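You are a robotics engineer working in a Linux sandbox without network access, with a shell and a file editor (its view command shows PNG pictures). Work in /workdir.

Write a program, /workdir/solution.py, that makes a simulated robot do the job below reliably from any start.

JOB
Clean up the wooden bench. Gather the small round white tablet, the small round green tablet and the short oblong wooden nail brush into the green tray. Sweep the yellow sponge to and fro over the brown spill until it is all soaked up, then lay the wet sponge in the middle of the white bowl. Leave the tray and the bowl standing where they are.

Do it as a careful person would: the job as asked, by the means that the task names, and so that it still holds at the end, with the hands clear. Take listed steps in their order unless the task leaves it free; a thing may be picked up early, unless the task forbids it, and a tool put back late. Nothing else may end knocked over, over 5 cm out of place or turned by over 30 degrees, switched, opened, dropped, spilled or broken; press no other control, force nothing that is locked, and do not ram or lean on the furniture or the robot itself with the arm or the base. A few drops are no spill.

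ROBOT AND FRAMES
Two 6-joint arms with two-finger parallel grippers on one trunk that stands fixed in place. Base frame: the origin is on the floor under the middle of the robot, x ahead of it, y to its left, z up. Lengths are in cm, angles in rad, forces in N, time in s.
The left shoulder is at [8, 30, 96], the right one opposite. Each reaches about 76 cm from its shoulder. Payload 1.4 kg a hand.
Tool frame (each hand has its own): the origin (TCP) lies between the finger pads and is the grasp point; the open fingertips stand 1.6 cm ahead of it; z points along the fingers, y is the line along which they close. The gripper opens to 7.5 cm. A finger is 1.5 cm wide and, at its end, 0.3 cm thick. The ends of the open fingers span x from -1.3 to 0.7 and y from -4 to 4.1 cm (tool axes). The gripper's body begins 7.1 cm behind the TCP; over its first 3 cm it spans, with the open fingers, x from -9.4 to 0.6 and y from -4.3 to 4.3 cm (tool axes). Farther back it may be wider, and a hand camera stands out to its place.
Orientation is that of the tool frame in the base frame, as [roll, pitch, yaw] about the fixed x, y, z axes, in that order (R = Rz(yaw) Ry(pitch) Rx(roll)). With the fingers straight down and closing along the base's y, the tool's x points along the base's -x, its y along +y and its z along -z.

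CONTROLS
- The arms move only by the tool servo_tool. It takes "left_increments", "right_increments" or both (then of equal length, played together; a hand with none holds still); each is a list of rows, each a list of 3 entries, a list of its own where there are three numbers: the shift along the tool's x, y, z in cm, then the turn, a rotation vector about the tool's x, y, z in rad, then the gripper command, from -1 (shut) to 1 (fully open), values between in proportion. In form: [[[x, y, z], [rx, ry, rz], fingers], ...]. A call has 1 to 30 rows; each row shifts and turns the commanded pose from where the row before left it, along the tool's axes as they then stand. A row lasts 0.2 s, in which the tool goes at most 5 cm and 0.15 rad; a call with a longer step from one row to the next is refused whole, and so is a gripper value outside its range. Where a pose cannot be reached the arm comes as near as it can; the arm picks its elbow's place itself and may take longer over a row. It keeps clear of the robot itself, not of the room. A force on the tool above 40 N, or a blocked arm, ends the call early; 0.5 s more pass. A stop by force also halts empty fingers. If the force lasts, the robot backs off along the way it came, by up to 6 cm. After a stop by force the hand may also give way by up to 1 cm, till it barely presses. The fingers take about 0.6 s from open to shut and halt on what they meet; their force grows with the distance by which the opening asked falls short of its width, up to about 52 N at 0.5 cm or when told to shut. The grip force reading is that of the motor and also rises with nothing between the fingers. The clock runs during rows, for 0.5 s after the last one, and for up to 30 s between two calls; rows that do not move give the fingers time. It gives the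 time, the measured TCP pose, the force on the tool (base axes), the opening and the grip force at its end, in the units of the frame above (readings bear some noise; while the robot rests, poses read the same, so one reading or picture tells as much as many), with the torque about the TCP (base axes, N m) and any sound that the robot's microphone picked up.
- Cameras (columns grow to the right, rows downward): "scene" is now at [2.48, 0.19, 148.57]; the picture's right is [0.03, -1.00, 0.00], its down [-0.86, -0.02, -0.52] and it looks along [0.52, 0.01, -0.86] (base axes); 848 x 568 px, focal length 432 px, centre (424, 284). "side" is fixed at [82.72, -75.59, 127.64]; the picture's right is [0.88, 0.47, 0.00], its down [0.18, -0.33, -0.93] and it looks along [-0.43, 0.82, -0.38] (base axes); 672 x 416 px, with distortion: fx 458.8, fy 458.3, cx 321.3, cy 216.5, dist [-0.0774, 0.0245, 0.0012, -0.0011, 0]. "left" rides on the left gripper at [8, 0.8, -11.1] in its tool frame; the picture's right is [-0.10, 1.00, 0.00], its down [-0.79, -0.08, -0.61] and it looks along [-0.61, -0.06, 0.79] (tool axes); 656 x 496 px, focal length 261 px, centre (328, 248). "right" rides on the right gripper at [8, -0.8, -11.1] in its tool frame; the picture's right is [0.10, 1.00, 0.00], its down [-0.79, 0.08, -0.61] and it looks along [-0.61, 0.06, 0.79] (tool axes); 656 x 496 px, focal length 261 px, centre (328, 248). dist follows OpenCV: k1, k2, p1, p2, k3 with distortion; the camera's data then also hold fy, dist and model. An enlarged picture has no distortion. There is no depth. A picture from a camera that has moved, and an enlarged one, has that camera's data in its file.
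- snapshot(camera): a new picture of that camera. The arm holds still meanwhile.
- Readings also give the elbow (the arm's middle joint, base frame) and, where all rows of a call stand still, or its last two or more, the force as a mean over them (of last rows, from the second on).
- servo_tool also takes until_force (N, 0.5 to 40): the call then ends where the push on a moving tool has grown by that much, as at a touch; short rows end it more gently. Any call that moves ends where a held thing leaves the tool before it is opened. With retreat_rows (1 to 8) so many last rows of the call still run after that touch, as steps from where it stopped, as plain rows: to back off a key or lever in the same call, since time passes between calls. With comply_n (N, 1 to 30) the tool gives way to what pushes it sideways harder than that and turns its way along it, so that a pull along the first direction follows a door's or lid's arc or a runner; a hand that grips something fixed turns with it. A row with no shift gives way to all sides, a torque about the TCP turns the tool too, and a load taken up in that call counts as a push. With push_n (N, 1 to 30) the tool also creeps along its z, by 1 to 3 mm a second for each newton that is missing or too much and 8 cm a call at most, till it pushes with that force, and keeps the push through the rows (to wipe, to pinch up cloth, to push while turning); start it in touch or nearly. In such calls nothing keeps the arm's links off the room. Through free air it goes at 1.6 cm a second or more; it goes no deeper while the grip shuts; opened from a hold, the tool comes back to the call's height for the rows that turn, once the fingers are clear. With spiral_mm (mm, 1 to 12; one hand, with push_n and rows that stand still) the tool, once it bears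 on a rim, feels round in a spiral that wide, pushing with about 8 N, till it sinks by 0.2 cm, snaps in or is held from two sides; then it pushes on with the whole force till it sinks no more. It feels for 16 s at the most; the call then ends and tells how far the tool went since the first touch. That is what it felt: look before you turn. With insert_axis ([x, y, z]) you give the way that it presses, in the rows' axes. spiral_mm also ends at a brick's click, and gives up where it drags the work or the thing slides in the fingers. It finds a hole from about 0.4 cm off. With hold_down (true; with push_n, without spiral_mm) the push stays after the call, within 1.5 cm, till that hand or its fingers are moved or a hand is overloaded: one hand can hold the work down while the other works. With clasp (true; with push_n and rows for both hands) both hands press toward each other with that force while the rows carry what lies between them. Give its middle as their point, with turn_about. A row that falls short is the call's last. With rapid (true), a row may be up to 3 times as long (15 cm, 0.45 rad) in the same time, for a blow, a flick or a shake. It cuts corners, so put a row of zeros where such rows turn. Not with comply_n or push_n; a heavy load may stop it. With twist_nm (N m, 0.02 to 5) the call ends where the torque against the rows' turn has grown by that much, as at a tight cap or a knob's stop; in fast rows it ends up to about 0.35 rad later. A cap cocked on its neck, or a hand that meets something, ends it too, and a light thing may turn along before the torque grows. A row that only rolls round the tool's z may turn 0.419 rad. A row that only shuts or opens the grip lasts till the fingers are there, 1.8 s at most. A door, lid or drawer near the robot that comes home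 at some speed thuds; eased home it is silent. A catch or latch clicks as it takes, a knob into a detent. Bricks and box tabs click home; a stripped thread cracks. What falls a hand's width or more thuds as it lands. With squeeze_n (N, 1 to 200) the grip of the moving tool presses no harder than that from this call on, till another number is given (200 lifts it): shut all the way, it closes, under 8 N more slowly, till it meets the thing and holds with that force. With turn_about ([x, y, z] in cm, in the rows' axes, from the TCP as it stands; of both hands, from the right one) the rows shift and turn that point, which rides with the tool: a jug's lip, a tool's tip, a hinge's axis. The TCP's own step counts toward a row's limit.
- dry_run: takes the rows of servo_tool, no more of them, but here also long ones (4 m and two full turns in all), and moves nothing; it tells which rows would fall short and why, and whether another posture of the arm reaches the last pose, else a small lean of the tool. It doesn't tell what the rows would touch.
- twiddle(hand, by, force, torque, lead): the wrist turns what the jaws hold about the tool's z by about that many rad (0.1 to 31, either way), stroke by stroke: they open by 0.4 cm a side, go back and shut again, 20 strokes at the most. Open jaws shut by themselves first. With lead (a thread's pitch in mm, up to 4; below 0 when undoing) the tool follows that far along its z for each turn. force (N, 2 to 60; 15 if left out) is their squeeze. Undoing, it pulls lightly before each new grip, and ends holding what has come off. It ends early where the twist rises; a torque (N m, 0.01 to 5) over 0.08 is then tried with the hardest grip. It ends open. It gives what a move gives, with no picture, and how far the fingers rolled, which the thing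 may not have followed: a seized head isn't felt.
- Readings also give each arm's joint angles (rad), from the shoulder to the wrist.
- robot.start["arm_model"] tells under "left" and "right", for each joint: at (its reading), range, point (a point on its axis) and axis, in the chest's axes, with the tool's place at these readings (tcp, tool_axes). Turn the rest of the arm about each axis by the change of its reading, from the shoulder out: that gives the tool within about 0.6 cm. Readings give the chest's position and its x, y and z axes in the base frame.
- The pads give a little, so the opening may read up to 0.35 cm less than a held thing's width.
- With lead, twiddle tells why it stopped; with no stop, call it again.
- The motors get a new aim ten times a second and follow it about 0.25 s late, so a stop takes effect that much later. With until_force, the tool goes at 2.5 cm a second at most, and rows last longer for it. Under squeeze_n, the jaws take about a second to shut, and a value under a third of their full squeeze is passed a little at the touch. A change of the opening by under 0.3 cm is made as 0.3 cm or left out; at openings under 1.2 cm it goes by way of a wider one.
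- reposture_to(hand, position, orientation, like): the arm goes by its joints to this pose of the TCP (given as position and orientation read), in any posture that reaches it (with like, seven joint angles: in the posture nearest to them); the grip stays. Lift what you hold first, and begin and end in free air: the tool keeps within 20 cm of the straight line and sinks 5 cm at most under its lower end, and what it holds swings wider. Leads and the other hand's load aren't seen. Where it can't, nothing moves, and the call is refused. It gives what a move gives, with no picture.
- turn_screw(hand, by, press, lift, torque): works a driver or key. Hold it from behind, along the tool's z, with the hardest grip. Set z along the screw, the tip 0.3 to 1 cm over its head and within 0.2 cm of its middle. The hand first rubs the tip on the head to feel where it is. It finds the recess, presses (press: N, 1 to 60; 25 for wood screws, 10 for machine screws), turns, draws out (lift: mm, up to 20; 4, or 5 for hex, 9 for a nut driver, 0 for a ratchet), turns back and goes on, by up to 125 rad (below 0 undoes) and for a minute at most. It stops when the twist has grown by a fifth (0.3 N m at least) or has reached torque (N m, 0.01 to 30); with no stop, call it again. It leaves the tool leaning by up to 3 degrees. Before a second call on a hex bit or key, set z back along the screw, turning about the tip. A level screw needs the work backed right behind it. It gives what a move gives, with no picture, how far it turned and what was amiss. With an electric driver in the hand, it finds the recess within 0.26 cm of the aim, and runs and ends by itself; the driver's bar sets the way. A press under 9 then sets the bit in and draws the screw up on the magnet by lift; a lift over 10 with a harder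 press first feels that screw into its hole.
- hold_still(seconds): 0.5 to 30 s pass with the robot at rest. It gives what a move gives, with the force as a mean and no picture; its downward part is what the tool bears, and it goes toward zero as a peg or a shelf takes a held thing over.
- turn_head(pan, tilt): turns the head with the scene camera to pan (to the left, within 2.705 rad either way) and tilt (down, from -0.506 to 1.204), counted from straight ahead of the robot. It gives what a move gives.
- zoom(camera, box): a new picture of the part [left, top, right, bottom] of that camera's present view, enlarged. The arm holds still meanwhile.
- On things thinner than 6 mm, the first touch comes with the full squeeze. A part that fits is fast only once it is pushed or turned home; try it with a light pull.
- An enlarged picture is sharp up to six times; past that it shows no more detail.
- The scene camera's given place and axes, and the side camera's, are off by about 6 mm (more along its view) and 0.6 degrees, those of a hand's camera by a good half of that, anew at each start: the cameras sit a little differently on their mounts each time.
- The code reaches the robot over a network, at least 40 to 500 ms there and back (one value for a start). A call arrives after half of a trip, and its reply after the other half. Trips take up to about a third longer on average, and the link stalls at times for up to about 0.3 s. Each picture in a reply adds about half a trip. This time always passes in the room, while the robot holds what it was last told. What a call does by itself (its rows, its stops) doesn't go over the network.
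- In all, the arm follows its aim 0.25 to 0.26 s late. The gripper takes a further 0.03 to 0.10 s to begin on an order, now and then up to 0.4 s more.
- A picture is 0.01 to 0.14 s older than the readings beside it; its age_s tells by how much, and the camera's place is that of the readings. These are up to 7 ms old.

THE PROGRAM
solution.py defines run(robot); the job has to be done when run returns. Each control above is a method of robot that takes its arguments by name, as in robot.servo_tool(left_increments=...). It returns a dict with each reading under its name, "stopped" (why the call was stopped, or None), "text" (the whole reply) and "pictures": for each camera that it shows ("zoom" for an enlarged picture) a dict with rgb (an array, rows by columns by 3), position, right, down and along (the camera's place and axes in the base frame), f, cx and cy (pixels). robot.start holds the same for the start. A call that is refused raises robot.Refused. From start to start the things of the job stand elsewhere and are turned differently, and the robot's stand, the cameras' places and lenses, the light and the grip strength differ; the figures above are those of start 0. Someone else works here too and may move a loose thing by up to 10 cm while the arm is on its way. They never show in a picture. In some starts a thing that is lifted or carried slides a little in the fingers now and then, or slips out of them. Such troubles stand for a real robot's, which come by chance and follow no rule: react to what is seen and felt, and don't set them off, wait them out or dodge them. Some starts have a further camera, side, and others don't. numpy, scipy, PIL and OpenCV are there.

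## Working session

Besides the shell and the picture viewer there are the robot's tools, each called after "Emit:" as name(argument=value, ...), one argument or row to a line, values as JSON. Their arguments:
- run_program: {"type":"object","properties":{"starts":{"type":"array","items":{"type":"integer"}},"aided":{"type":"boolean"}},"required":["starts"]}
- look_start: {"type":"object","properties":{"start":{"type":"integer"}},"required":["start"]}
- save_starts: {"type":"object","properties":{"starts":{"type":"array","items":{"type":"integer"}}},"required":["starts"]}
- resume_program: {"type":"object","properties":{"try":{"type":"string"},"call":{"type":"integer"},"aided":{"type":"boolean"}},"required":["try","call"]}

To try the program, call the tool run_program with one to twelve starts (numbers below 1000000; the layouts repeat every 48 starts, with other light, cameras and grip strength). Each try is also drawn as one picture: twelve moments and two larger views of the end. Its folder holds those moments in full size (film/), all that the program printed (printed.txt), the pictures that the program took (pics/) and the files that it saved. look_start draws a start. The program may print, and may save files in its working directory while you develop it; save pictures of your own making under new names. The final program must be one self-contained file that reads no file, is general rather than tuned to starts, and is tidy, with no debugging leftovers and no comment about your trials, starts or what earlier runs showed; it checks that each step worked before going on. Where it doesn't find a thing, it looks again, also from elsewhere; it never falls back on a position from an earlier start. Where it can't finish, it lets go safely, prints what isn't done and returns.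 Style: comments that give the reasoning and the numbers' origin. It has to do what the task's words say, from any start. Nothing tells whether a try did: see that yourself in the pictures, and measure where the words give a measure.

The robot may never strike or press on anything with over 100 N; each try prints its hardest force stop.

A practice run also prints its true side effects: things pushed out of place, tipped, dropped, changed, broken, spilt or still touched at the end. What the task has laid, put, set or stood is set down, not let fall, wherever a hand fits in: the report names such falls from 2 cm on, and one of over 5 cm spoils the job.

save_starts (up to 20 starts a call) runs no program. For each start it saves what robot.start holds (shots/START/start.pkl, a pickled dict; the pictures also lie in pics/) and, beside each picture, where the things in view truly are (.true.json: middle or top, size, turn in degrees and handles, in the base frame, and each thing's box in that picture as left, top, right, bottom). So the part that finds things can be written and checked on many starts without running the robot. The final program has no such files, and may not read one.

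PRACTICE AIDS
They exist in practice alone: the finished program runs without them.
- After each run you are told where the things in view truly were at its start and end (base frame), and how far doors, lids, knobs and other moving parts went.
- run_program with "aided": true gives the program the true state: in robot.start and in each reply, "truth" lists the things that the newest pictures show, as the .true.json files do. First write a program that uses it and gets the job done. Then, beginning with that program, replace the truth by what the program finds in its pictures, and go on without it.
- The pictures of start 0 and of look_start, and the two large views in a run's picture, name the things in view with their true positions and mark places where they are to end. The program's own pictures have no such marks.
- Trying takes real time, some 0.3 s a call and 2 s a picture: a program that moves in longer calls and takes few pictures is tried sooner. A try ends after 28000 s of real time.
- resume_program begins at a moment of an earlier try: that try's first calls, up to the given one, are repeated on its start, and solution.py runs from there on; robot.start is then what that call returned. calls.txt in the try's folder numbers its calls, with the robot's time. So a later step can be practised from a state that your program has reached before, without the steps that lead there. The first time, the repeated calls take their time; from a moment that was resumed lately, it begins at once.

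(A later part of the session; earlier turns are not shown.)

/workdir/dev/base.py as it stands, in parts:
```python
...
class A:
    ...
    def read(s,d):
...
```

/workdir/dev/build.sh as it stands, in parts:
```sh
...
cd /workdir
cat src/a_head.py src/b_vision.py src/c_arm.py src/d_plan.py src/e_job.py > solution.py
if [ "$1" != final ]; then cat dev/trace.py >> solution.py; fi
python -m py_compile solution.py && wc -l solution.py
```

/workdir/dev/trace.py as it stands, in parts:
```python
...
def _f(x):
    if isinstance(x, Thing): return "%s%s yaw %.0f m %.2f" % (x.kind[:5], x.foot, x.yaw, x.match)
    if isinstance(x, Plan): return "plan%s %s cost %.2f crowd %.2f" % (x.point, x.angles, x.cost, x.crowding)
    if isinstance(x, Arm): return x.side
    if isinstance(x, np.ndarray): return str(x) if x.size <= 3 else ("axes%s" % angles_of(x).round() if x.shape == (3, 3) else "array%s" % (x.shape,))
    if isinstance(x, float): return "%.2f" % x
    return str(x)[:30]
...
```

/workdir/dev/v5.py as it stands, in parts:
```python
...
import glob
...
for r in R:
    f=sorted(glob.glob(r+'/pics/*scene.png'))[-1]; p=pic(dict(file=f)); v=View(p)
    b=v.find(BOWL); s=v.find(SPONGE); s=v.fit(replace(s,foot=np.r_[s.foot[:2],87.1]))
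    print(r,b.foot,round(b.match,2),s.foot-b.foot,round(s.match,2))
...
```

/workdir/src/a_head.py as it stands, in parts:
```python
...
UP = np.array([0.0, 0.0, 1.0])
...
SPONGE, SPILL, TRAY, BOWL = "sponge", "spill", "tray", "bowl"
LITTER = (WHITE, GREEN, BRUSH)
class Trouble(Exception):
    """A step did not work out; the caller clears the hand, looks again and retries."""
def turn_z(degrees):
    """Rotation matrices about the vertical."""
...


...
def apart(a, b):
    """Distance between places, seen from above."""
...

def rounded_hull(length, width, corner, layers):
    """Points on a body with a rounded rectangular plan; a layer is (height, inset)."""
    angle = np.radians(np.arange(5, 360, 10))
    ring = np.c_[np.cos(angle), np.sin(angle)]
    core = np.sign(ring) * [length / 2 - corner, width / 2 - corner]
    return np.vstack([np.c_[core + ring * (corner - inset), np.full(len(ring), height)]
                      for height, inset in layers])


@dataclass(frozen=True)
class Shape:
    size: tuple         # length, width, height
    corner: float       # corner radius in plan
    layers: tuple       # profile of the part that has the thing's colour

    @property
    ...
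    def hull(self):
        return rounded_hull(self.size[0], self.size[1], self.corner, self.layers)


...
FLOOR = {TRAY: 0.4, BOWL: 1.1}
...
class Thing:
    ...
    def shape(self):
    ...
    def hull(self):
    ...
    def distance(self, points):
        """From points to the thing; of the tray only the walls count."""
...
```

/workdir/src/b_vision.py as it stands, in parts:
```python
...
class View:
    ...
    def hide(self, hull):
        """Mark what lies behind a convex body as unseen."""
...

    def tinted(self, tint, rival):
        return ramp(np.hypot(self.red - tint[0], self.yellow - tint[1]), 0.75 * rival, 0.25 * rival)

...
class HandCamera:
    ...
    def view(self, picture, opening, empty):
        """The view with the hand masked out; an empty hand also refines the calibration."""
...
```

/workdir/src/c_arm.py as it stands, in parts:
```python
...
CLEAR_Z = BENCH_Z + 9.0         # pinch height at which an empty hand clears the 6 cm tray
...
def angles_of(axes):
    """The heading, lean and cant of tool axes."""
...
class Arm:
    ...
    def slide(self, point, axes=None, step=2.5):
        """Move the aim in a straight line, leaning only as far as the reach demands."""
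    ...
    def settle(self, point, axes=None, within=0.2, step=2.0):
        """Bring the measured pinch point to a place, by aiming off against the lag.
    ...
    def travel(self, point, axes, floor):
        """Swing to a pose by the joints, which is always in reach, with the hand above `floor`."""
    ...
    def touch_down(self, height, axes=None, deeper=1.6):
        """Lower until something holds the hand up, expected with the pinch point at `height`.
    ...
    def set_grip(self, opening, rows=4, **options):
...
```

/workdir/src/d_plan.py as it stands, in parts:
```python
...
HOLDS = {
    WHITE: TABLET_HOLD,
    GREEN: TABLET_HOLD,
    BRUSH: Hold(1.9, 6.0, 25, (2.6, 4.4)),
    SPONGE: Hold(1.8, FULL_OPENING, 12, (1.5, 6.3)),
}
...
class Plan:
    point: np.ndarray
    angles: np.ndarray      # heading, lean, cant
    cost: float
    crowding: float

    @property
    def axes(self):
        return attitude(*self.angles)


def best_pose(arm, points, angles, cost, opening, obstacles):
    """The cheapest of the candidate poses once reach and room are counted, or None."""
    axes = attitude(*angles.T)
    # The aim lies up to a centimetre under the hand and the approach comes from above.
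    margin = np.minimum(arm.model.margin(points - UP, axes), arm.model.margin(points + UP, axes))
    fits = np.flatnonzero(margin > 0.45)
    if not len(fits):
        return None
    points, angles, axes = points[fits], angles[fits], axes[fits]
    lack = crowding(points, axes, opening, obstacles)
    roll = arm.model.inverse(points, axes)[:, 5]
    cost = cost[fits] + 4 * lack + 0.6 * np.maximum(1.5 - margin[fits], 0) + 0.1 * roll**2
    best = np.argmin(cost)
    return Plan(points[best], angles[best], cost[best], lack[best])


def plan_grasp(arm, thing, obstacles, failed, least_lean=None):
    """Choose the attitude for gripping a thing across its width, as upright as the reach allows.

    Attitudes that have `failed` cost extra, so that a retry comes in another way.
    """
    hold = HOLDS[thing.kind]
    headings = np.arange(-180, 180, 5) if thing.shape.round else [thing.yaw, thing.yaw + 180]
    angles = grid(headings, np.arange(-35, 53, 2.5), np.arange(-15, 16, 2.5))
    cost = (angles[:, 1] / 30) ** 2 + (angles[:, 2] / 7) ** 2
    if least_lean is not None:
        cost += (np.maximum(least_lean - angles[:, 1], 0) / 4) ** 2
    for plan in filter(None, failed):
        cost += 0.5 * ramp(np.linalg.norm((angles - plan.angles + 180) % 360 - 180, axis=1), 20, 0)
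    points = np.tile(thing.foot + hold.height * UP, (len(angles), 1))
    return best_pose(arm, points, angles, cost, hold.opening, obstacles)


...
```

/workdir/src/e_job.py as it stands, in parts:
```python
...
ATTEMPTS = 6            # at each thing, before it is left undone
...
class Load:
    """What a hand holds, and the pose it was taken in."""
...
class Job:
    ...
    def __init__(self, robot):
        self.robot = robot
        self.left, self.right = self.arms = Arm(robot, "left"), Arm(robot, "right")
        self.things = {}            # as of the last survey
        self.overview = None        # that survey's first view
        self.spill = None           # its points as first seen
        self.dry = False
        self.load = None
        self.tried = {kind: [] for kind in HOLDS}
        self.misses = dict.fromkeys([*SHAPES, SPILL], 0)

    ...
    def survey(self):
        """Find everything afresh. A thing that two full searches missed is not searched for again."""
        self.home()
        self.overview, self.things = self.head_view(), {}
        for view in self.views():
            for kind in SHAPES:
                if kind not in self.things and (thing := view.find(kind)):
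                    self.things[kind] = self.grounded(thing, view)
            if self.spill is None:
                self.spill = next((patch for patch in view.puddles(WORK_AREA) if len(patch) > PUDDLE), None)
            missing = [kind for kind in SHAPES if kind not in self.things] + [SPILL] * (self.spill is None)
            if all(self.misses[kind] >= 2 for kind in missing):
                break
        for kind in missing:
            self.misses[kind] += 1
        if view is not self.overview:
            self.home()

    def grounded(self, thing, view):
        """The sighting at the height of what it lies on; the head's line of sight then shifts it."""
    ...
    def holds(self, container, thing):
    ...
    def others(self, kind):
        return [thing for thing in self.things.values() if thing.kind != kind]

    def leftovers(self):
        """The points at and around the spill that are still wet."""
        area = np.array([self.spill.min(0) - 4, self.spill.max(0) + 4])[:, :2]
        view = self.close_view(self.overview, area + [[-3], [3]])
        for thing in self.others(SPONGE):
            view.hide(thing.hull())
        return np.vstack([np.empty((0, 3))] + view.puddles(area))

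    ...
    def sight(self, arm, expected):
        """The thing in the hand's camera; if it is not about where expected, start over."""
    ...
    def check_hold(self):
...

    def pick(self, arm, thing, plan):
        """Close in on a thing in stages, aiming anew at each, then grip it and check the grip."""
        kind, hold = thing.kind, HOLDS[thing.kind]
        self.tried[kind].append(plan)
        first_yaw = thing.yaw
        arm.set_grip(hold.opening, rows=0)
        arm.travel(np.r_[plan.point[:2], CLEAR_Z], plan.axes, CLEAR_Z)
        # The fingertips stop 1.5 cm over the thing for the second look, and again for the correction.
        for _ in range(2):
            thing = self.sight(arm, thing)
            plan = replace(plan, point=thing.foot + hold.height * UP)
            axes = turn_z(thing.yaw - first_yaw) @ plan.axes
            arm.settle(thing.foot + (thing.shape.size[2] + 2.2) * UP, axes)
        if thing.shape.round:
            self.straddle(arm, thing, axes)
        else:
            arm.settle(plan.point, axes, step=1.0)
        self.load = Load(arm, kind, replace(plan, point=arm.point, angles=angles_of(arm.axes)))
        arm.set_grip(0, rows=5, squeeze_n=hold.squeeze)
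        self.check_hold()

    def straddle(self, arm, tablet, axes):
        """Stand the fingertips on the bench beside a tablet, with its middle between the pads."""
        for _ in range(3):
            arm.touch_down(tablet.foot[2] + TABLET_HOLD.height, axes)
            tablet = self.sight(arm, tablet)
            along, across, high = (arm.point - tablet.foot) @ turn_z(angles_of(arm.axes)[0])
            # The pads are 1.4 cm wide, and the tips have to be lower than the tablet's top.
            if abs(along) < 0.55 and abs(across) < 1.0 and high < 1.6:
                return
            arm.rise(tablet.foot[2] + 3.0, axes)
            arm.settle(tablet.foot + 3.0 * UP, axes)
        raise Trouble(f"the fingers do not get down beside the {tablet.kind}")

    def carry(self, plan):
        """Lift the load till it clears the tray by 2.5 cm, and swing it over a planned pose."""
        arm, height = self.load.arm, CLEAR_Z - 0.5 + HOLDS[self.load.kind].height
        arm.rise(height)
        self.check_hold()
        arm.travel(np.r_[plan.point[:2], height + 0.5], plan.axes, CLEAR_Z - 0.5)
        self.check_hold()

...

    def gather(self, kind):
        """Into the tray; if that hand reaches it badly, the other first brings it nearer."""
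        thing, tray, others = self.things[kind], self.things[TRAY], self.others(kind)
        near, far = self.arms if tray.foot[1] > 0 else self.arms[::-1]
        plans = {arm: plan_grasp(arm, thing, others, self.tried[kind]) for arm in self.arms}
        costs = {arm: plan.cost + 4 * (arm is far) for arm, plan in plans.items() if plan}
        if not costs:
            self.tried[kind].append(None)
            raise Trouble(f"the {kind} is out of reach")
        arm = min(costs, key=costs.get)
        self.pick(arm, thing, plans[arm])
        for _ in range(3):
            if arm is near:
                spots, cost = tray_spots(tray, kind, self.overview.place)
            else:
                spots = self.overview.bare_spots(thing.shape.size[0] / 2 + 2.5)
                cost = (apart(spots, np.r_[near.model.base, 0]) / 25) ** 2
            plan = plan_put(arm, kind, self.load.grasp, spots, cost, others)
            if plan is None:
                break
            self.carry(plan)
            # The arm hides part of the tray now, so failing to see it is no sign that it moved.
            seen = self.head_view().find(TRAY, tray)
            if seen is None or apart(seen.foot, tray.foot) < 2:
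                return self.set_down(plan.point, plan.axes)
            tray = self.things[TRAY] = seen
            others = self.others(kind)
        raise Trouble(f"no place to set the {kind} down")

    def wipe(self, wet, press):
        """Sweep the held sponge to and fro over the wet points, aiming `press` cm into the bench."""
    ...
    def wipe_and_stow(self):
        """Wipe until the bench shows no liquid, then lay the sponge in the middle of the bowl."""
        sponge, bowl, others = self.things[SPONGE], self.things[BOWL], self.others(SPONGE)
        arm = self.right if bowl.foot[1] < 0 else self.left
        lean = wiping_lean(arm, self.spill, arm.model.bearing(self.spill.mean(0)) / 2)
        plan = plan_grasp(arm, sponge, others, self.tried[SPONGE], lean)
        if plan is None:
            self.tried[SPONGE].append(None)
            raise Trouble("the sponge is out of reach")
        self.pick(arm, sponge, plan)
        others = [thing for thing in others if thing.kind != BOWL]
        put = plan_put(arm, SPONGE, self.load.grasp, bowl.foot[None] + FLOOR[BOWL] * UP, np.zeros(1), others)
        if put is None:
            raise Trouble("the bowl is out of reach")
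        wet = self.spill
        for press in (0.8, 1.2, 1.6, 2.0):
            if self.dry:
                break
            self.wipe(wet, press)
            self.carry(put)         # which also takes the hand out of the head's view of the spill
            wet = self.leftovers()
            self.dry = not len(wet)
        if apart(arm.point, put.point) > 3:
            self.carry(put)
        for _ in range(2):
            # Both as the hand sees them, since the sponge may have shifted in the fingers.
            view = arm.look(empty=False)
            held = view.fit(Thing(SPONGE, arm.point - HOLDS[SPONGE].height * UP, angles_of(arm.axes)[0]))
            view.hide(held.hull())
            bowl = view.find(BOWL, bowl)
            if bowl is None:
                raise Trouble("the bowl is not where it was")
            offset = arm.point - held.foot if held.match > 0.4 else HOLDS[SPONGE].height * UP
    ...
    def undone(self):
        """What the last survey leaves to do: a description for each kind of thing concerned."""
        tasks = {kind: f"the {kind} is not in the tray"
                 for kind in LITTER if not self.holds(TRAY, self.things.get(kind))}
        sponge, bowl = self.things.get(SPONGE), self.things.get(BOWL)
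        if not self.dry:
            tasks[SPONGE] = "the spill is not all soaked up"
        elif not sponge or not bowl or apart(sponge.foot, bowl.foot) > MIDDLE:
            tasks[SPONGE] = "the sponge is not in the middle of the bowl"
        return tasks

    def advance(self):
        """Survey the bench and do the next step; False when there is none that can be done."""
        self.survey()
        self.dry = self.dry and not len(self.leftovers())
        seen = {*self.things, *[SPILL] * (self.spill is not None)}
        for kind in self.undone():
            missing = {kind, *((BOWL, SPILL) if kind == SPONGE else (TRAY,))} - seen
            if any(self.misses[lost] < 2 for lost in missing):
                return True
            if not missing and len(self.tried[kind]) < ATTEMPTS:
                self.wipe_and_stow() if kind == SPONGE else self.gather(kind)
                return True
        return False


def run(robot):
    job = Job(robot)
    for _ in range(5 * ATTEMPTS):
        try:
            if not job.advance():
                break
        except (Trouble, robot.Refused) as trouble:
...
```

View /workdir/dev/a.png

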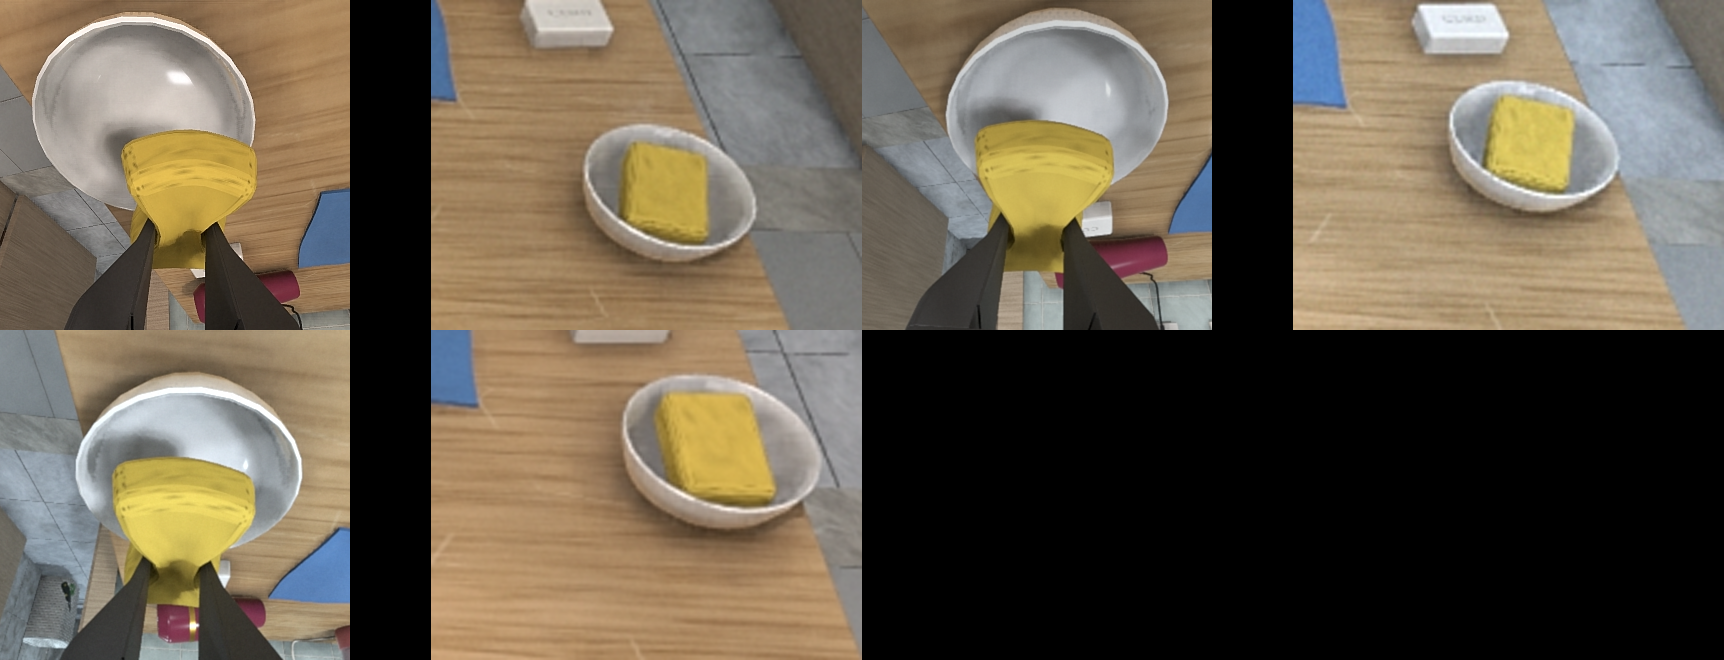

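```bash
cd /workdir && python - <<'E'
import re
def sub(path, old, new):
    s=open(path).read(); assert s.count(old)==1,(path,old,s.count(old)); open(path,'w').write(s.replace(old,new))

sub('src/b_vision.py','''    def tinted(self, tint, rival):''','''    def hide_front(self, container):
        """Mark what lies behind a container's near wall as unseen."""
        rim = container.hull()[-len(RING):]
        for a, b in zip(rim, np.roll(rim, 1, 0)):
            if np.cross(b - a, self.place - a)[2] > 0:
                self.hide(np.vstack([a, b, [a, b] - container.shape.size[2] * UP]))

    def tinted(self, tint, rival):''')
sub('src/a_head.py','''def rounded_hull(length, width, corner, layers):
    """Points on a body with a rounded rectangular plan; a layer is (height, inset)."""
    angle = np.radians(np.arange(5, 360, 10))
    ring = np.c_[np.cos(angle), np.sin(angle)]
    core = np.sign(ring) * [length / 2 - corner, width / 2 - corner]
    return np.vstack([np.c_[core + ring * (corner - inset), np.full(len(ring), height)]
                      for height, inset in layers])


@dataclass(frozen=True)
class Shape:
    size: tuple         # length, width, height
    corner: float       # corner radius in plan
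    layers: tuple       # profile of the part that has the thing's colour
''','''RING = turn_z(np.arange(5, 360, 10))[:, :2, 0]      # directions all round, anticlockwise


@dataclass(frozen=True)
class Shape:
    """A body whose plan is a rounded rectangle."""
    size: tuple         # length, width, height
    corner: float       # corner radius in plan
    layers: tuple       # (height, inset) up the part that has the thing's colour
''')
sub('src/a_head.py','''        return rounded_hull(self.size[0], self.size[1], self.corner, self.layers)
''','''        core = np.sign(RING) * (np.array(self.size[:2]) / 2 - self.corner)
        return np.vstack([np.c_[core + RING * (self.corner - inset), np.full(len(RING), height)]
                          for height, inset in self.layers])
''')

sub('src/d_plan.py','''    cost: float
    crowding: float
''','''    cost: float
''')
sub('src/d_plan.py','''def best_pose(arm, points, angles, cost, opening, obstacles):
    """The cheapest of the candidate poses once reach and room are counted, or None."""''','''def sight_room(arm, points, axes, thing, obstacles):
    """By how much, up to 2 cm, the line from the hand's camera to a thing clears the obstacles."""
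    camera = points + axes @ arm.camera.offset
    line = np.linspace(camera, thing.foot + thing.shape.size[2] / 2 * UP, 14)
    return np.min([np.full(line.shape[:-1], 2.0)] + [other.distance(line) for other in obstacles], (0, 1))


def best_pose(arm, points, angles, cost, opening, obstacles, watched=None):
    """The cheapest of the candidate poses once reach, room and view are counted, or None."""''')
sub('src/d_plan.py','''    best = np.argmin(cost)
    return Plan(points[best], angles[best], cost[best], lack[best])''','''    if watched:
        cost += 1.5 * (2 - sight_room(arm, points, axes, watched, obstacles).clip(0))
    best = np.argmin(cost)
    return Plan(points[best], angles[best], cost[best])''')
sub('src/d_plan.py','''    return best_pose(arm, points, angles, cost, hold.opening, obstacles)
''','''    return best_pose(arm, points, angles, cost, hold.opening, obstacles, thing)
''')

J='src/e_job.py'
sub(J,'''                    self.things[kind] = self.grounded(thing, view)
''','''                    self.things[kind] = self.grounded(thing, view)
                if kind in FLOOR and kind in self.things and not view.on_hand:
                    view.hide_front(self.things[kind])
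''')
sub(J,'''        return [thing for thing in self.things.values() if thing.kind != kind]
''','''        """What the hand has to keep clear of. The bowl counts as solid, so not while the thing is in it."""
        skipped = (kind, BOWL) if self.holds(BOWL, self.things[kind]) else (kind,)
        return [thing for thing in self.things.values() if thing.kind not in skipped]
''')
s=open(J).read()
a=s.index('    def pick(self'); b=s.index('    def carry(self')
s=s[:a]+'''    def pick(self, arm, thing, plan):
        """Close in on a thing in stages, aiming anew at each, then grip it and check the grip.

        A thing that will be hidden from the camera low down is sighted once, from
        as little to the side as shows it, and taken on that.
        """
        kind, hold, first_yaw = thing.kind, HOLDS[thing.kind], thing.yaw
        self.tried[kind].append(plan)
        blind = sight_room(arm, plan.point, plan.axes, thing, self.others(kind)) < 1.2
        aside = np.outer([0, 4, -4, 8, -8, 12, -12], turn_z(plan.angles[0])[:, 1])
        vantages = np.r_[plan.point[:2], CLEAR_Z] + aside
        best = np.argmax(sight_room(arm, vantages, plan.axes, thing, self.others(kind)))
        arm.set_grip(hold.opening, rows=0)
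        arm.travel(vantages[best], plan.axes, CLEAR_Z)
        for _ in range(1 if blind else 2):
            thing = self.sight(arm, thing)
            axes = turn_z(thing.yaw - first_yaw) @ plan.axes
            if apart(arm.point, thing.foot) > 3:
                arm.slide(np.r_[thing.foot[:2], arm.aim[2]], axes)
            arm.settle(thing.foot + (thing.shape.size[2] + 2.2) * UP, axes)    # tips 1.6 cm over it
        if not thing.shape.round:
            arm.settle(thing.foot + hold.height * UP, axes, step=1.0)
        elif blind:
            arm.touch_down(thing.foot[2] + hold.height, axes)
        else:
            self.straddle(arm, thing, axes)
        self.load = Load(arm, kind, replace(plan, point=arm.point, angles=angles_of(arm.axes)))
        arm.set_grip(0, rows=5, squeeze_n=hold.squeeze)
        self.check_hold()

'''+s[s.index('    def straddle(self'):]
a=s.index('    def gather(self'); b=s.index('        for _ in range(3):\n            if arm is near')
s=s[:a]+'''    def best_grasp(self, kind, obstacles):
        """Cost, arm and plan for taking litter. The hand across from the tray costs a second trip."""
        options = [(np.inf, None, None)]
        for arm in self.arms:
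            if plan := plan_grasp(arm, self.things[kind], obstacles, self.tried[kind]):
                options.append((plan.cost + 4 * (arm is not self.hand_by(TRAY)), arm, plan))
        return min(options, key=lambda option: option[0])

    def gather(self, kind, later):
        """Into the tray; if that hand reaches it badly, the other first brings it nearer.

        Where litter that is to be gathered `later` is in the hand's way, that goes first.
        """
        thing, tray, others, near = self.things[kind], self.things[TRAY], self.others(kind), self.hand_by(TRAY)
        cost, arm, plan = self.best_grasp(kind, others)
        for first in later:
            if self.best_grasp(kind, [other for other in others if other.kind != first])[0] < cost - 1.5:
                return self.gather(first, later[later.index(first) + 1:])
        if plan is None:
            self.tried[kind].append(None)
            raise Trouble(f"the {kind} is out of reach")
        self.pick(arm, thing, plan)
'''+s[b:]
open(J,'w').write(s)
sub(J,'''    def leftovers(self):''','''    def hand_by(self, container):
        return self.arms[int(self.things[container].foot[1] < 0)]

    def leftovers(self):''')
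sub(J,'self.left, self.right = self.arms = ','self.arms = ')
sub(J,'arm = self.right if bowl.foot[1] < 0 else self.left','arm = self.hand_by(BOWL)')
sub(J,'''            if self.dry:
                break
            self.wipe(wet, press)
            self.carry(put)         # which also takes the hand out of the head's view of the spill
            wet = self.leftovers()
            self.dry = not len(wet)
        if apart(arm.point, put.point) > 3:
            self.carry(put)
''','''            if not self.dry:
                self.wipe(wet, press)
            self.carry(put)         # which also takes the hand out of the head's view of the spill
            wet = self.leftovers()
            self.dry = not len(wet)
            if self.dry:
                break
''')
s=open(J).read()
a=s.index('        for kind in self.undone():\n'); b=s.index('\n\ndef run(')
s=s[:a]+'''        ready = []
        for kind in self.undone():
            missing = {kind, *((BOWL, SPILL) if kind == SPONGE else (TRAY,))} - seen
            if not ready and any(self.misses[lost] < 2 for lost in missing):
                return True
            if not missing and len(self.tried[kind]) < ATTEMPTS:
                ready.append(kind)
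        if litter := [kind for kind in ready if kind in LITTER]:
            self.gather(litter[0], litter[1:])
        elif ready:
            self.wipe_and_stow()
        return bool(ready)
'''+s[b:]
open(J,'w').write(s)
sub('dev/trace.py','"plan%s %s cost %.2f crowd %.2f" % (x.point, x.angles, x.cost, x.crowding)','"plan%s %s cost %.2f" % (x.point, x.angles, x.cost)')
E
dev/build.sh; sed -i 's/b=v.find(BOWL); s=/b=v.find(BOWL); v.hide_front(b); s=/; s/\[-1\]; p=pic/[-1]; f={"runs\/007_start2":"runs\/007_start2\/pics\/200_scene.png","runs\/007_start13":"runs\/007_start13\/pics\/160_scene.png"}.get(r,f); p=pic/' dev/v5.py; python dev/v5.py
```

```text
1162 solution.py
runs/006_start0 [ 51.23 -34.84  86.  ] 0.65 [ 0.21 -0.36  1.1 ] 0.9
runs/006_start7 [ 49.95 -35.93  86.  ] 0.56 [-0.05 -0.18  1.1 ] 0.91
runs/007_start2 [ 55.15 -37.55  86.  ] 0.66 [-0.27 -0.03  1.1 ] 0.9
runs/007_start3 [ 47.34 -34.88  86.  ] 0.6 [ 0.3 -0.6  1.1] 0.91
runs/007_start4 [ 54.23 -32.79  86.  ] 0.52 [ 0.3  -0.48  1.1 ] 0.91
runs/007_start5 [ 61.48 -36.01  86.  ] 0.59 [ 0.43 -0.19  1.1 ] 0.9
runs/007_start6 [ 49.08 -35.53  86.  ] 0.6 [0.23 0.1  1.1 ] 0.9
runs/007_start8 [ 50.73 -33.86  86.  ] 0.62 [-0.07 -0.04  1.1 ] 0.9
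runs/007_start9 [ 45.8 -35.5  86. ] 0.64 [-0.05 -0.19  1.1 ] 0.9
runs/007_start13 [ 60.54 -39.22  86.  ] 0.63 [ 0.11 -0.25  1.1 ] 0.9
```

View /workdir/dev/a.png

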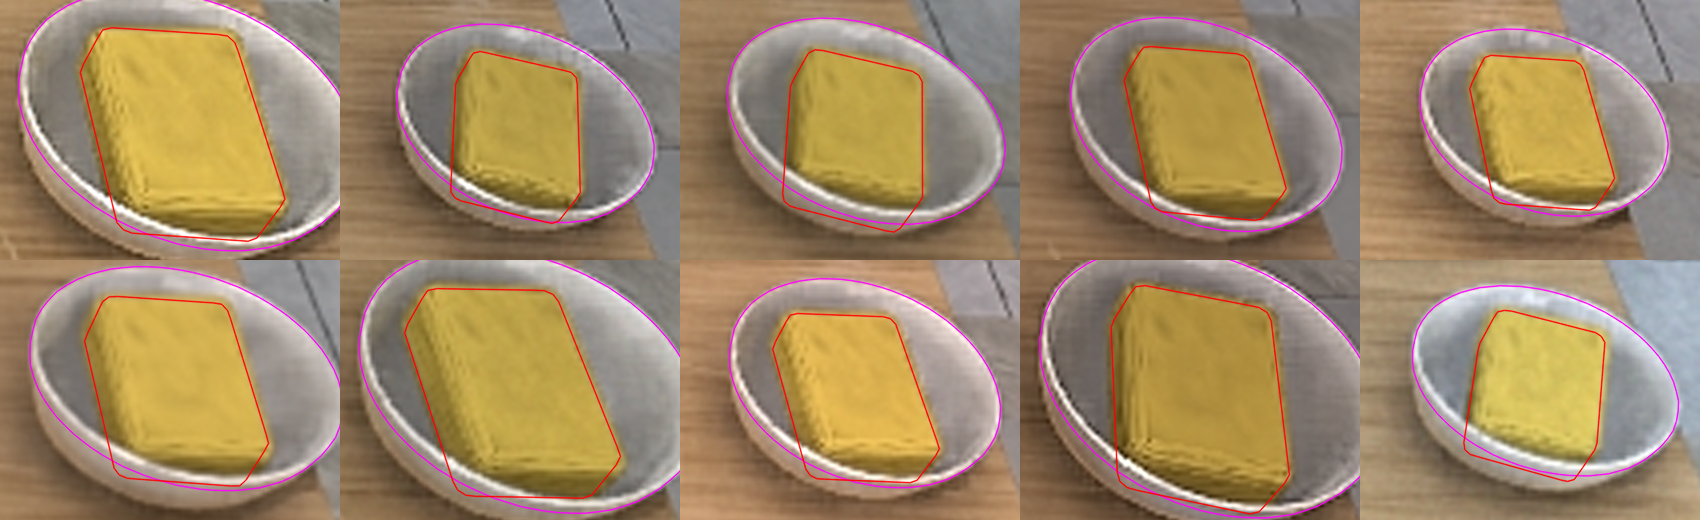

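Emit:
run_program(
  starts=[13,2,15],
)

```text
start 13: the program ran to its end; ended at 215 s after 126 calls; force stops 0; side effects: none; picture: runs/008_start13/film.png
truly, at the start (base frame, cm): descaling tablet middle [49.9, -3.5, 86.6], turned -6.0 degrees; peg tray top [52.7, 25.6, 86.4], turned -91.0 degrees; toilet tablet middle [67.9, 12.0, 86.6], turned 156.0 degrees; nail brush middle [46.7, 3.2, 87.7], turned 14.0 degrees; cleaning sponge middle [57.0, -25.0, 87.7]; manicure bowl top [61.4, -38.3, 86.4], turned 94.0 degrees; peg tray middle [52.7, 25.6, 89.0], turned -91.0 degrees; manicure bowl middle [61.4, -38.3, 88.3], turned 94.0 degrees; right bench top drawer middle [58.8, -23.0, 73.6], slid to 0.0 (shut 0.0, open 34.3); right bench second drawer middle [58.7, -23.0, 59.3], slid to 0.0 (shut 0.0, open 34.3); curd soap bar middle [79.5, -37.0, 87.3], turned -86.0 degrees; face cloth middle [78.3, -14.2, 86.3], its own corners [[67.6, -4.5, 86.5], [68.4, -24.2, 86.3], [88.3, -23.5, 86.3], [87.5, -3.8, 86.4]], 100% lying open; bench cupboard right door middle [41.9, 22.1, 45.8], turned to 0.0 degrees (shut 0.0, open 100.0)
truly, at the end (base frame, cm): descaling tablet middle [53.0, 31.1, 87.0], turned 9.0 degrees; peg tray top [52.9, 25.5, 86.4], turned -91.0 degrees; toilet tablet middle [52.4, 19.1, 87.0], turned 161.0 degrees; nail brush middle [52.6, 25.0, 88.1], turned 1.0 degrees; cleaning sponge middle [61.5, -38.5, 88.8]; manicure bowl top [61.4, -38.3, 86.4], turned 94.0 degrees; peg tray middle [52.9, 25.5, 89.0], turned -91.0 degrees
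truly, parts that move: right bench top drawer slides from 0 (shut) to 343 (open) mm: 0 at the start, 0 to 0 on the way, 0 at the end; right bench second drawer slides from 0 (shut) to 343 (open) mm: 0 at the start, 0 to 0 on the way, 0 at the end; bench cupboard right door turns from 0 (shut) to 100 (open) degrees: 0 at the start, 0 to 0 on the way, 0 at the end; brush washer button button slides from 0 (shut) to 3 (open) mm: -0 at the start, -0 to -0 on the way, -0 at the end; wax warmer dial turns from 0 (shut) to 180 (open) degrees: 0 at the start, 0 to 0 on the way, 0 at the end

start 2: the program ran to its end; ended at 209 s after 125 calls; force stops 0; side effects: none; picture: runs/008_start2/film.png
truly, at the start (base frame, cm): descaling tablet middle [41.2, -7.8, 86.6], turned 69.0 degrees; peg tray top [52.7, 32.8, 86.4], turned 99.0 degrees; toilet tablet middle [60.1, -4.6, 86.6], turned -101.0 degrees; nail brush middle [51.6, -1.1, 87.7], turned 113.0 degrees; cleaning sponge middle [57.0, -25.0, 87.7]; manicure bowl top [54.7, -39.4, 86.4], turned 160.0 degrees; manicure bowl middle [54.7, -39.4, 88.3], turned 160.0 degrees; peg tray middle [52.7, 32.8, 89.0], turned 99.0 degrees; right bench top drawer middle [58.8, -23.0, 73.6], slid to 0.0 (shut 0.0, open 34.3); right bench second drawer middle [58.7, -23.0, 59.3], slid to 0.0 (shut 0.0, open 34.3); curd soap bar middle [79.5, -37.0, 87.3], turned -86.0 degrees; face cloth middle [78.3, -14.2, 86.3], its own corners [[67.6, -4.5, 86.5], [68.4, -24.2, 86.3], [88.3, -23.5, 86.3], [87.5, -3.8, 86.4]], 100% lying open; bench cupboard right door middle [41.9, 22.1, 45.8], turned to 0.0 degrees (shut 0.0, open 100.0)
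truly, at the end (base frame, cm): descaling tablet middle [53.4, 27.6, 87.0], turned 112.0 degrees; peg tray top [52.7, 32.8, 86.4], turned 99.0 degrees; toilet tablet middle [51.6, 39.0, 87.0], turned -115.0 degrees; nail brush middle [54.2, 33.5, 88.1], turned -177.0 degrees; cleaning sponge middle [54.7, -39.6, 88.8]; manicure bowl top [54.7, -39.4, 86.4], turned 160.0 degrees; peg tray middle [52.7, 32.8, 89.0], turned 99.0 degrees; manicure bowl middle [54.7, -39.4, 88.3], turned 160.0 degrees
truly, parts that move: right bench top drawer slides from 0 (shut) to 343 (open) mm: 0 at the start, 0 to 0 on the way, 0 at the end; right bench second drawer slides from 0 (shut) to 343 (open) mm: 0 at the start, 0 to 0 on the way, 0 at the end; bench cupboard right door turns from 0 (shut) to 100 (open) degrees: 0 at the start, 0 to 0 on the way, 0 at the end; wax warmer dial turns from 0 (shut) to 180 (open) degrees: 0 at the start, 0 to 0 on the way, 0 at the end

start 15: the program ran to its end; ended at 231 s after 147 calls; force stops 0; side effects: none; picture: runs/008_start15/film.png
truly, at the start (base frame, cm): descaling tablet middle [46.9, 12.1, 86.6], turned -14.0 degrees; peg tray top [50.2, 38.6, 86.4], turned -79.0 degrees; toilet tablet middle [63.5, -5.4, 86.6], turned 119.0 degrees; nail brush middle [43.9, 4.1, 87.7], turned 136.0 degrees; cleaning sponge middle [57.0, -20.0, 87.7]; manicure bowl top [55.2, -35.7, 86.4], turned -117.0 degrees; manicure bowl middle [55.2, -35.7, 88.3], turned -117.0 degrees; peg tray middle [50.2, 38.6, 89.0], turned -79.0 degrees; right bench top drawer middle [58.8, -18.0, 73.6], slid to 0.0 (shut 0.0, open 34.3); right bench second drawer middle [58.7, -18.0, 59.3], slid to 0.0 (shut 0.0, open 34.3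); curd soap bar middle [79.5, -32.0, 87.3], turned -86.0 degrees; face cloth middle [78.3, -9.2, 86.3], its own corners [[67.6, 0.5, 86.5], [68.4, -19.2, 86.3], [88.3, -18.5, 86.3], [87.5, 1.2, 86.4]], 100% lying open; bench cupboard right door middle [41.9, 27.1, 45.8], turned to 0.0 degrees (shut 0.0, open 100.0); wax spatula middle [75.0, 23.5, 86.1], turned -94.0 degrees
truly, at the end (base frame, cm): descaling tablet middle [51.4, 33.2, 87.0], turned 2.0 degrees; peg tray top [50.2, 38.7, 86.4], turned -79.0 degrees; toilet tablet middle [49.4, 45.2, 87.0], turned -165.0 degrees; nail brush middle [49.9, 39.0, 88.1], turned -164.0 degrees; cleaning sponge middle [55.3, -35.7, 88.7]; manicure bowl top [55.2, -35.7, 86.4], turned -117.0 degrees; peg tray middle [50.2, 38.7, 89.0], turned -79.0 degrees; manicure bowl middle [55.2, -35.7, 88.3], turned -117.0 degrees
truly, parts that move: right bench top drawer slides from 0 (shut) to 343 (open) mm: 0 at the start, 0 to 0 on the way, 0 at the end; right bench second drawer slides from 0 (shut) to 343 (open) mm: 0 at the start, 0 to 0 on the way, 0 at the end; bench cupboard right door turns from 0 (shut) to 100 (open) degrees: 0 at the start, 0 to 0 on the way, 0 at the end
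```

```bash
cd /workdir && for s in 13 2 15; do echo == $s; cat runs/008_start$s/printed.txt; grep "^pick\|^gather\|^carry\|find" runs/008_start$s/log.txt | cut -c1-130; done; grep -A16 "^pick left green" runs/008_start13/log.txt | cut -c1-170
```

```text
== 13
gather white tablet ['green tablet', 'nail brush']
pick left white[49.57 -4.26 86.  ] yaw -0 m 0.88 plan[49.57 -4.26 86.8 ] [-15.  25.   0.] cost 0.72
  find white tablet hand -> white[50.01 -3.74 86.35] yaw -0 m 0.87
  find white tablet hand -> white[49.99 -3.61 86.37] yaw -1 m 0.86
  find white tablet hand -> white[50.14 -3.72 86.27] yaw -2 m 0.80
carry plan[52.61 31.16 87.46] [ 0.   15.   -0.09] cost 0.29
  find tray head -> tray[52.48 25.17 86.  ] yaw 89 m 0.76
gather green tablet ['nail brush']
pick left green[67.66 11.25 86.  ] yaw 0 m 0.89 plan[67.66 11.25 86.8 ] [-20.   42.5   2.5] cost 7.69
  find green tablet hand -> green[67.85 11.66 86.46] yaw -9 m 0.89
carry plan[52.34 19.16 87.54] [-15.    30.     2.38] cost 0.81
  find tray head -> tray[52.4  25.14 86.  ] yaw 88 m 0.75
gather nail brush []
pick left nail [46.23  2.35 86.  ] yaw 15 m 0.84 plan[46.23  2.35 87.9 ] [14.65 12.5   0.  ] cost 0.24
  find nail brush hand -> nail [46.64  3.01 86.57] yaw 13 m 0.78
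  find nail brush hand -> nail [46.72  3.17 86.45] yaw 13 m 0.77
carry plan[52.69 25.07 88.46] [ 0.   10.    0.49] cost 0.12
  find tray head -> tray[52.67 25.07 86.  ] yaw 89 m 0.66
pick right spong[ 56.32 -25.93  86.  ] yaw 11 m 0.85 plan[ 56.32 -25.93  87.8 ] [10.64 17.5   0.  ] cost 0.34
  find sponge hand -> spong[ 56.36 -25.36  86.74] yaw 12 m 0.86
  find sponge hand -> spong[ 56.43 -25.11  86.7 ] yaw 12 m 0.86
carry plan[ 60.62 -39.3   89.6 ] [-15.    25.     0.09] cost 1.66
  find bowl hand -> bowl[ 61.28 -38.46  85.66] yaw 2 m 0.69
== 2
gather white tablet ['green tablet', 'nail brush']
pick left white[41.81 -6.77 86.  ] yaw -0 m 0.90 plan[41.81 -6.77 86.8 ] [-45.  15.   0.] cost 0.25
  find white tablet hand -> white[41.51 -9.55 87.23] yaw 0 m 0.89
  find white tablet hand -> white[41.08 -9.47 87.19] yaw 0 m 0.89
  find white tablet hand -> white[41.27 -9.35 86.92] yaw 0 m 0.90
carry plan[53.64 27.55 87.34] [ 0.   10.    0.09] cost 0.11
  find tray head -> tray[52.55 33.87 86.  ] yaw 100 m 0.46
gather green tablet ['nail brush']
gather nail brush []
pick left nail [51.66 -0.25 86.  ] yaw 115 m 0.71 plan[51.66 -0.25 87.9 ] [294.65  25.     2.5 ] cost 0.85
  find nail brush hand -> nail [52.68 -2.29 87.29] yaw 110 m 0.76
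  find nail brush hand -> nail [52.55 -2.39 87.11] yaw 110 m 0.78
carry plan[54.11 33.71 88.37] [ 0.  25.   3.7] cost 0.48
  find tray head -> tray[52.62 33.47 86.  ] yaw 99 m 0.74
gather green tablet []
pick left green[60.46 -3.39 86.  ] yaw -0 m 0.90 plan[60.46 -3.39 86.8 ] [-30.   42.5   0. ] cost 2.01
  find green tablet hand -> green[60.92 -5.57 87.9 ] yaw 1 m 0.89
  find green tablet hand -> green[60.68 -5.57 87.77] yaw -3 m 0.89
  find green tablet hand -> green[60.61 -5.6  87.65] yaw -1 m 0.88
carry plan[51.61 39.38 87.56] [-45.    30.    -0.09] cost 0.93
  find tray head -> tray[52.6  33.48 86.  ] yaw 100 m 0.78
pick right spong[ 57.44 -23.49  86.  ] yaw 12 m 0.86 plan[ 57.44 -23.49  87.8 ] [11.86 20.    0.  ] cost 0.45
  find sponge hand -> spong[ 56.08 -26.33  87.26] yaw 13 m 0.85
  find sponge hand -> spong[ 56.34 -25.8   86.41] yaw 14 m 0.86
carry plan[ 55.26 -37.62  88.93] [-15.    20.     0.09] cost 0.25
  find bowl hand -> bowl[ 54.33 -39.83  85.85] yaw 3 m 0.73
  find bowl hand -> bowl[ 54.15 -39.59  85.34] yaw 5 m 0.72
== 15
gather white tablet ['green tablet', 'nail brush']
pick left white[46.73 12.29 86.  ] yaw 0 m 0.90 plan[46.73 12.29 86.8 ] [-25.   0.   0.] cost 0.00
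  find white tablet hand -> white[47.15 12.41 86.15] yaw 0 m 0.88
  find white tablet hand -> white[47.13 12.38 86.12] yaw 4 m 0.87
  find white tablet hand -> white[47.17 12.27 86.01] yaw 4 m 0.86
carry plan[51.1  33.1  87.32] [ 0.    5.   -0.02] cost 0.06
  find tray head -> tray[49.96 39.14 86.  ] yaw 100 m 0.54
gather green tablet ['nail brush']
pick right green[63.16 -5.45 86.  ] yaw -0 m 0.90 plan[63.16 -5.45 86.8 ] [25. 40.  0.] cost 1.78
  find green tablet hand -> green[63.35 -5.2  86.34] yaw -3 m 0.89
  find green tablet hand -> green[63.49 -5.18 86.21] yaw -2 m 0.89
  find green tablet hand -> green[63.5  -5.43 86.13] yaw -2 m 0.90
carry plan[42.   18.   86.95] [60.   35.    0.21] cost 3.12
  find tray head -> tray[50.02 38.97 86.  ] yaw 100 m 0.77
gather green tablet ['nail brush']
pick left green[41.8 17.9 86. ] yaw -0 m 0.90 plan[41.8 17.9 86.8] [-20.   0.   0.] cost 0.00
  find green tablet hand -> green[42.   18.04 86.4 ] yaw -0 m 0.90
  find green tablet hand -> green[41.96 17.99 86.35] yaw -1 m 0.90
  find green tablet hand -> green[41.98 17.95 86.31] yaw -3 m 0.90
carry plan[48.92 44.96 87.32] [15.    5.   -0.21] cost 0.06
  find tray head -> tray[50.   39.04 86.  ] yaw 101 m 0.81
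gather nail brush []
pick left nail [43.5  4.  86. ] yaw 134 m 0.78 plan[43.5  4.  87.9] [314.38   5.     0.  ] cost 0.03
  find nail brush hand -> nail [44.34  4.16 86.24] yaw 133 m 0.78
  find nail brush hand -> nail [44.38  4.25 86.21] yaw 133 m 0.75
carry plan[50.   39.06 88.32] [15.    5.   -0.03] cost 0.02
  find tray head -> tray[49.98 39.21 86.  ] yaw 100 m 0.59
pick right spong[ 56.37 -20.06  86.  ] yaw 11 m 0.87 plan[ 56.37 -20.06  87.8 ] [11.34 22.5   0.  ] cost 0.56
  find sponge hand -> spong[ 56.4  -20.07  86.96] yaw 10 m 0.87
  find sponge hand -> spong[ 56.44 -20.11  86.8 ] yaw 9 m 0.87
carry plan[ 54.49 -35.67  89.04] [ 0.   20.    0.09] cost 0.29
  find bowl hand -> bowl[ 55.39 -35.72  86.  ] yaw 4 m 0.73
pick left green[67.66 11.25 86.  ] yaw 0 m 0.89 plan[67.66 11.25 86.8 ] [-20.   42.5   2.5] cost 7.69
    set_grip 5.40 -> None at [18.1  52.17 96.81] lag [ 0.1   0.17 -0.19] ang [60. -0.  0.] w 4.26 t 56
    travel [63.56 -0.03 95.  ] axes[-20.  42.   3.] 95.00 -> None at [63.54 -0.04 95.57] lag [-0.02 -0.01  0.58] ang [-19.  48.   1.] w 5.43 t 64
  find green tablet hand -> green[67.85 11.66 86.46] yaw -9 m 0.89
    settle [67.85 11.66 89.86] axes[-20.  42.   3.] -> None at [68.36 11.54 91.7 ] lag [ 0.12 -0.21  0.4 ] ang [-20.  45.   3.] w 5.43 t 73
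    touch_down 87.26 axes[-20.  42.   3.] -> True at [68.31 11.65 87.11] lag [ 0.07 -0.1   0.54] ang [-20.  43.   2.] w 5.43 t 78
    set_grip 0 -> None at [68.28 11.6  87.1 ] lag [ 0.05 -0.15  0.53] ang [-20.  43.   2.] w 3.04 t 80
carry plan[52.34 19.16 87.54] [-15.    30.     2.38] cost 0.81
    rise 95.30 -> None at [68.08 11.8  95.37] lag [-0.15  0.05 -1.19] ang [-20.  47.   3.] w 3.04 t 84
    travel [52.34 19.16 95.8 ] axes[-15.  30.   2.] 94.50 -> None at [52.54 19.01 95.36] lag [ 0.2  -0.16 -0.44] ang [-16.  30.   2.] w 3.04 t 86
  find tray head -> tray[52.4  25.14 86.  ] yaw 88 m 0.75
set_down [52.34 19.16 87.54] axes[-15.  30.   2.]
    settle [52.34 19.16 95.36] axes[-15.  30.   2.] -> None at [52.15 19.1  94.74] lag [-0.09 -0.14 -0.63] ang [-16.  29.   2.] w 3.04 t 87
    settle [52.34 19.16 89.74] axes[-15.  30.   2.] -> None at [52.38 19.14 90.4 ] lag [-0.   -0.09  0.66] ang [-16.  31.   2.] w 3.04 t 89
    touch_down 88.24 axes[-15.  30.   2.] -> True at [52.98 18.99 87.48] lag [ 0.6  -0.25  0.8 ] ang [-16.  32.   2.] w 3.04 t 94
    set_grip 4.30 -> None at [52.97 18.98 87.47] lag [ 0.59 -0.26  0.79] ang [-15.  32.   2.] w 4.33 t 96
    rise 95.00 -> None at [52.3  19.23 94.88] lag [-0.09 -0.01 -0.92] ang [-15.  29.   2.] w 4.33 t 97
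```

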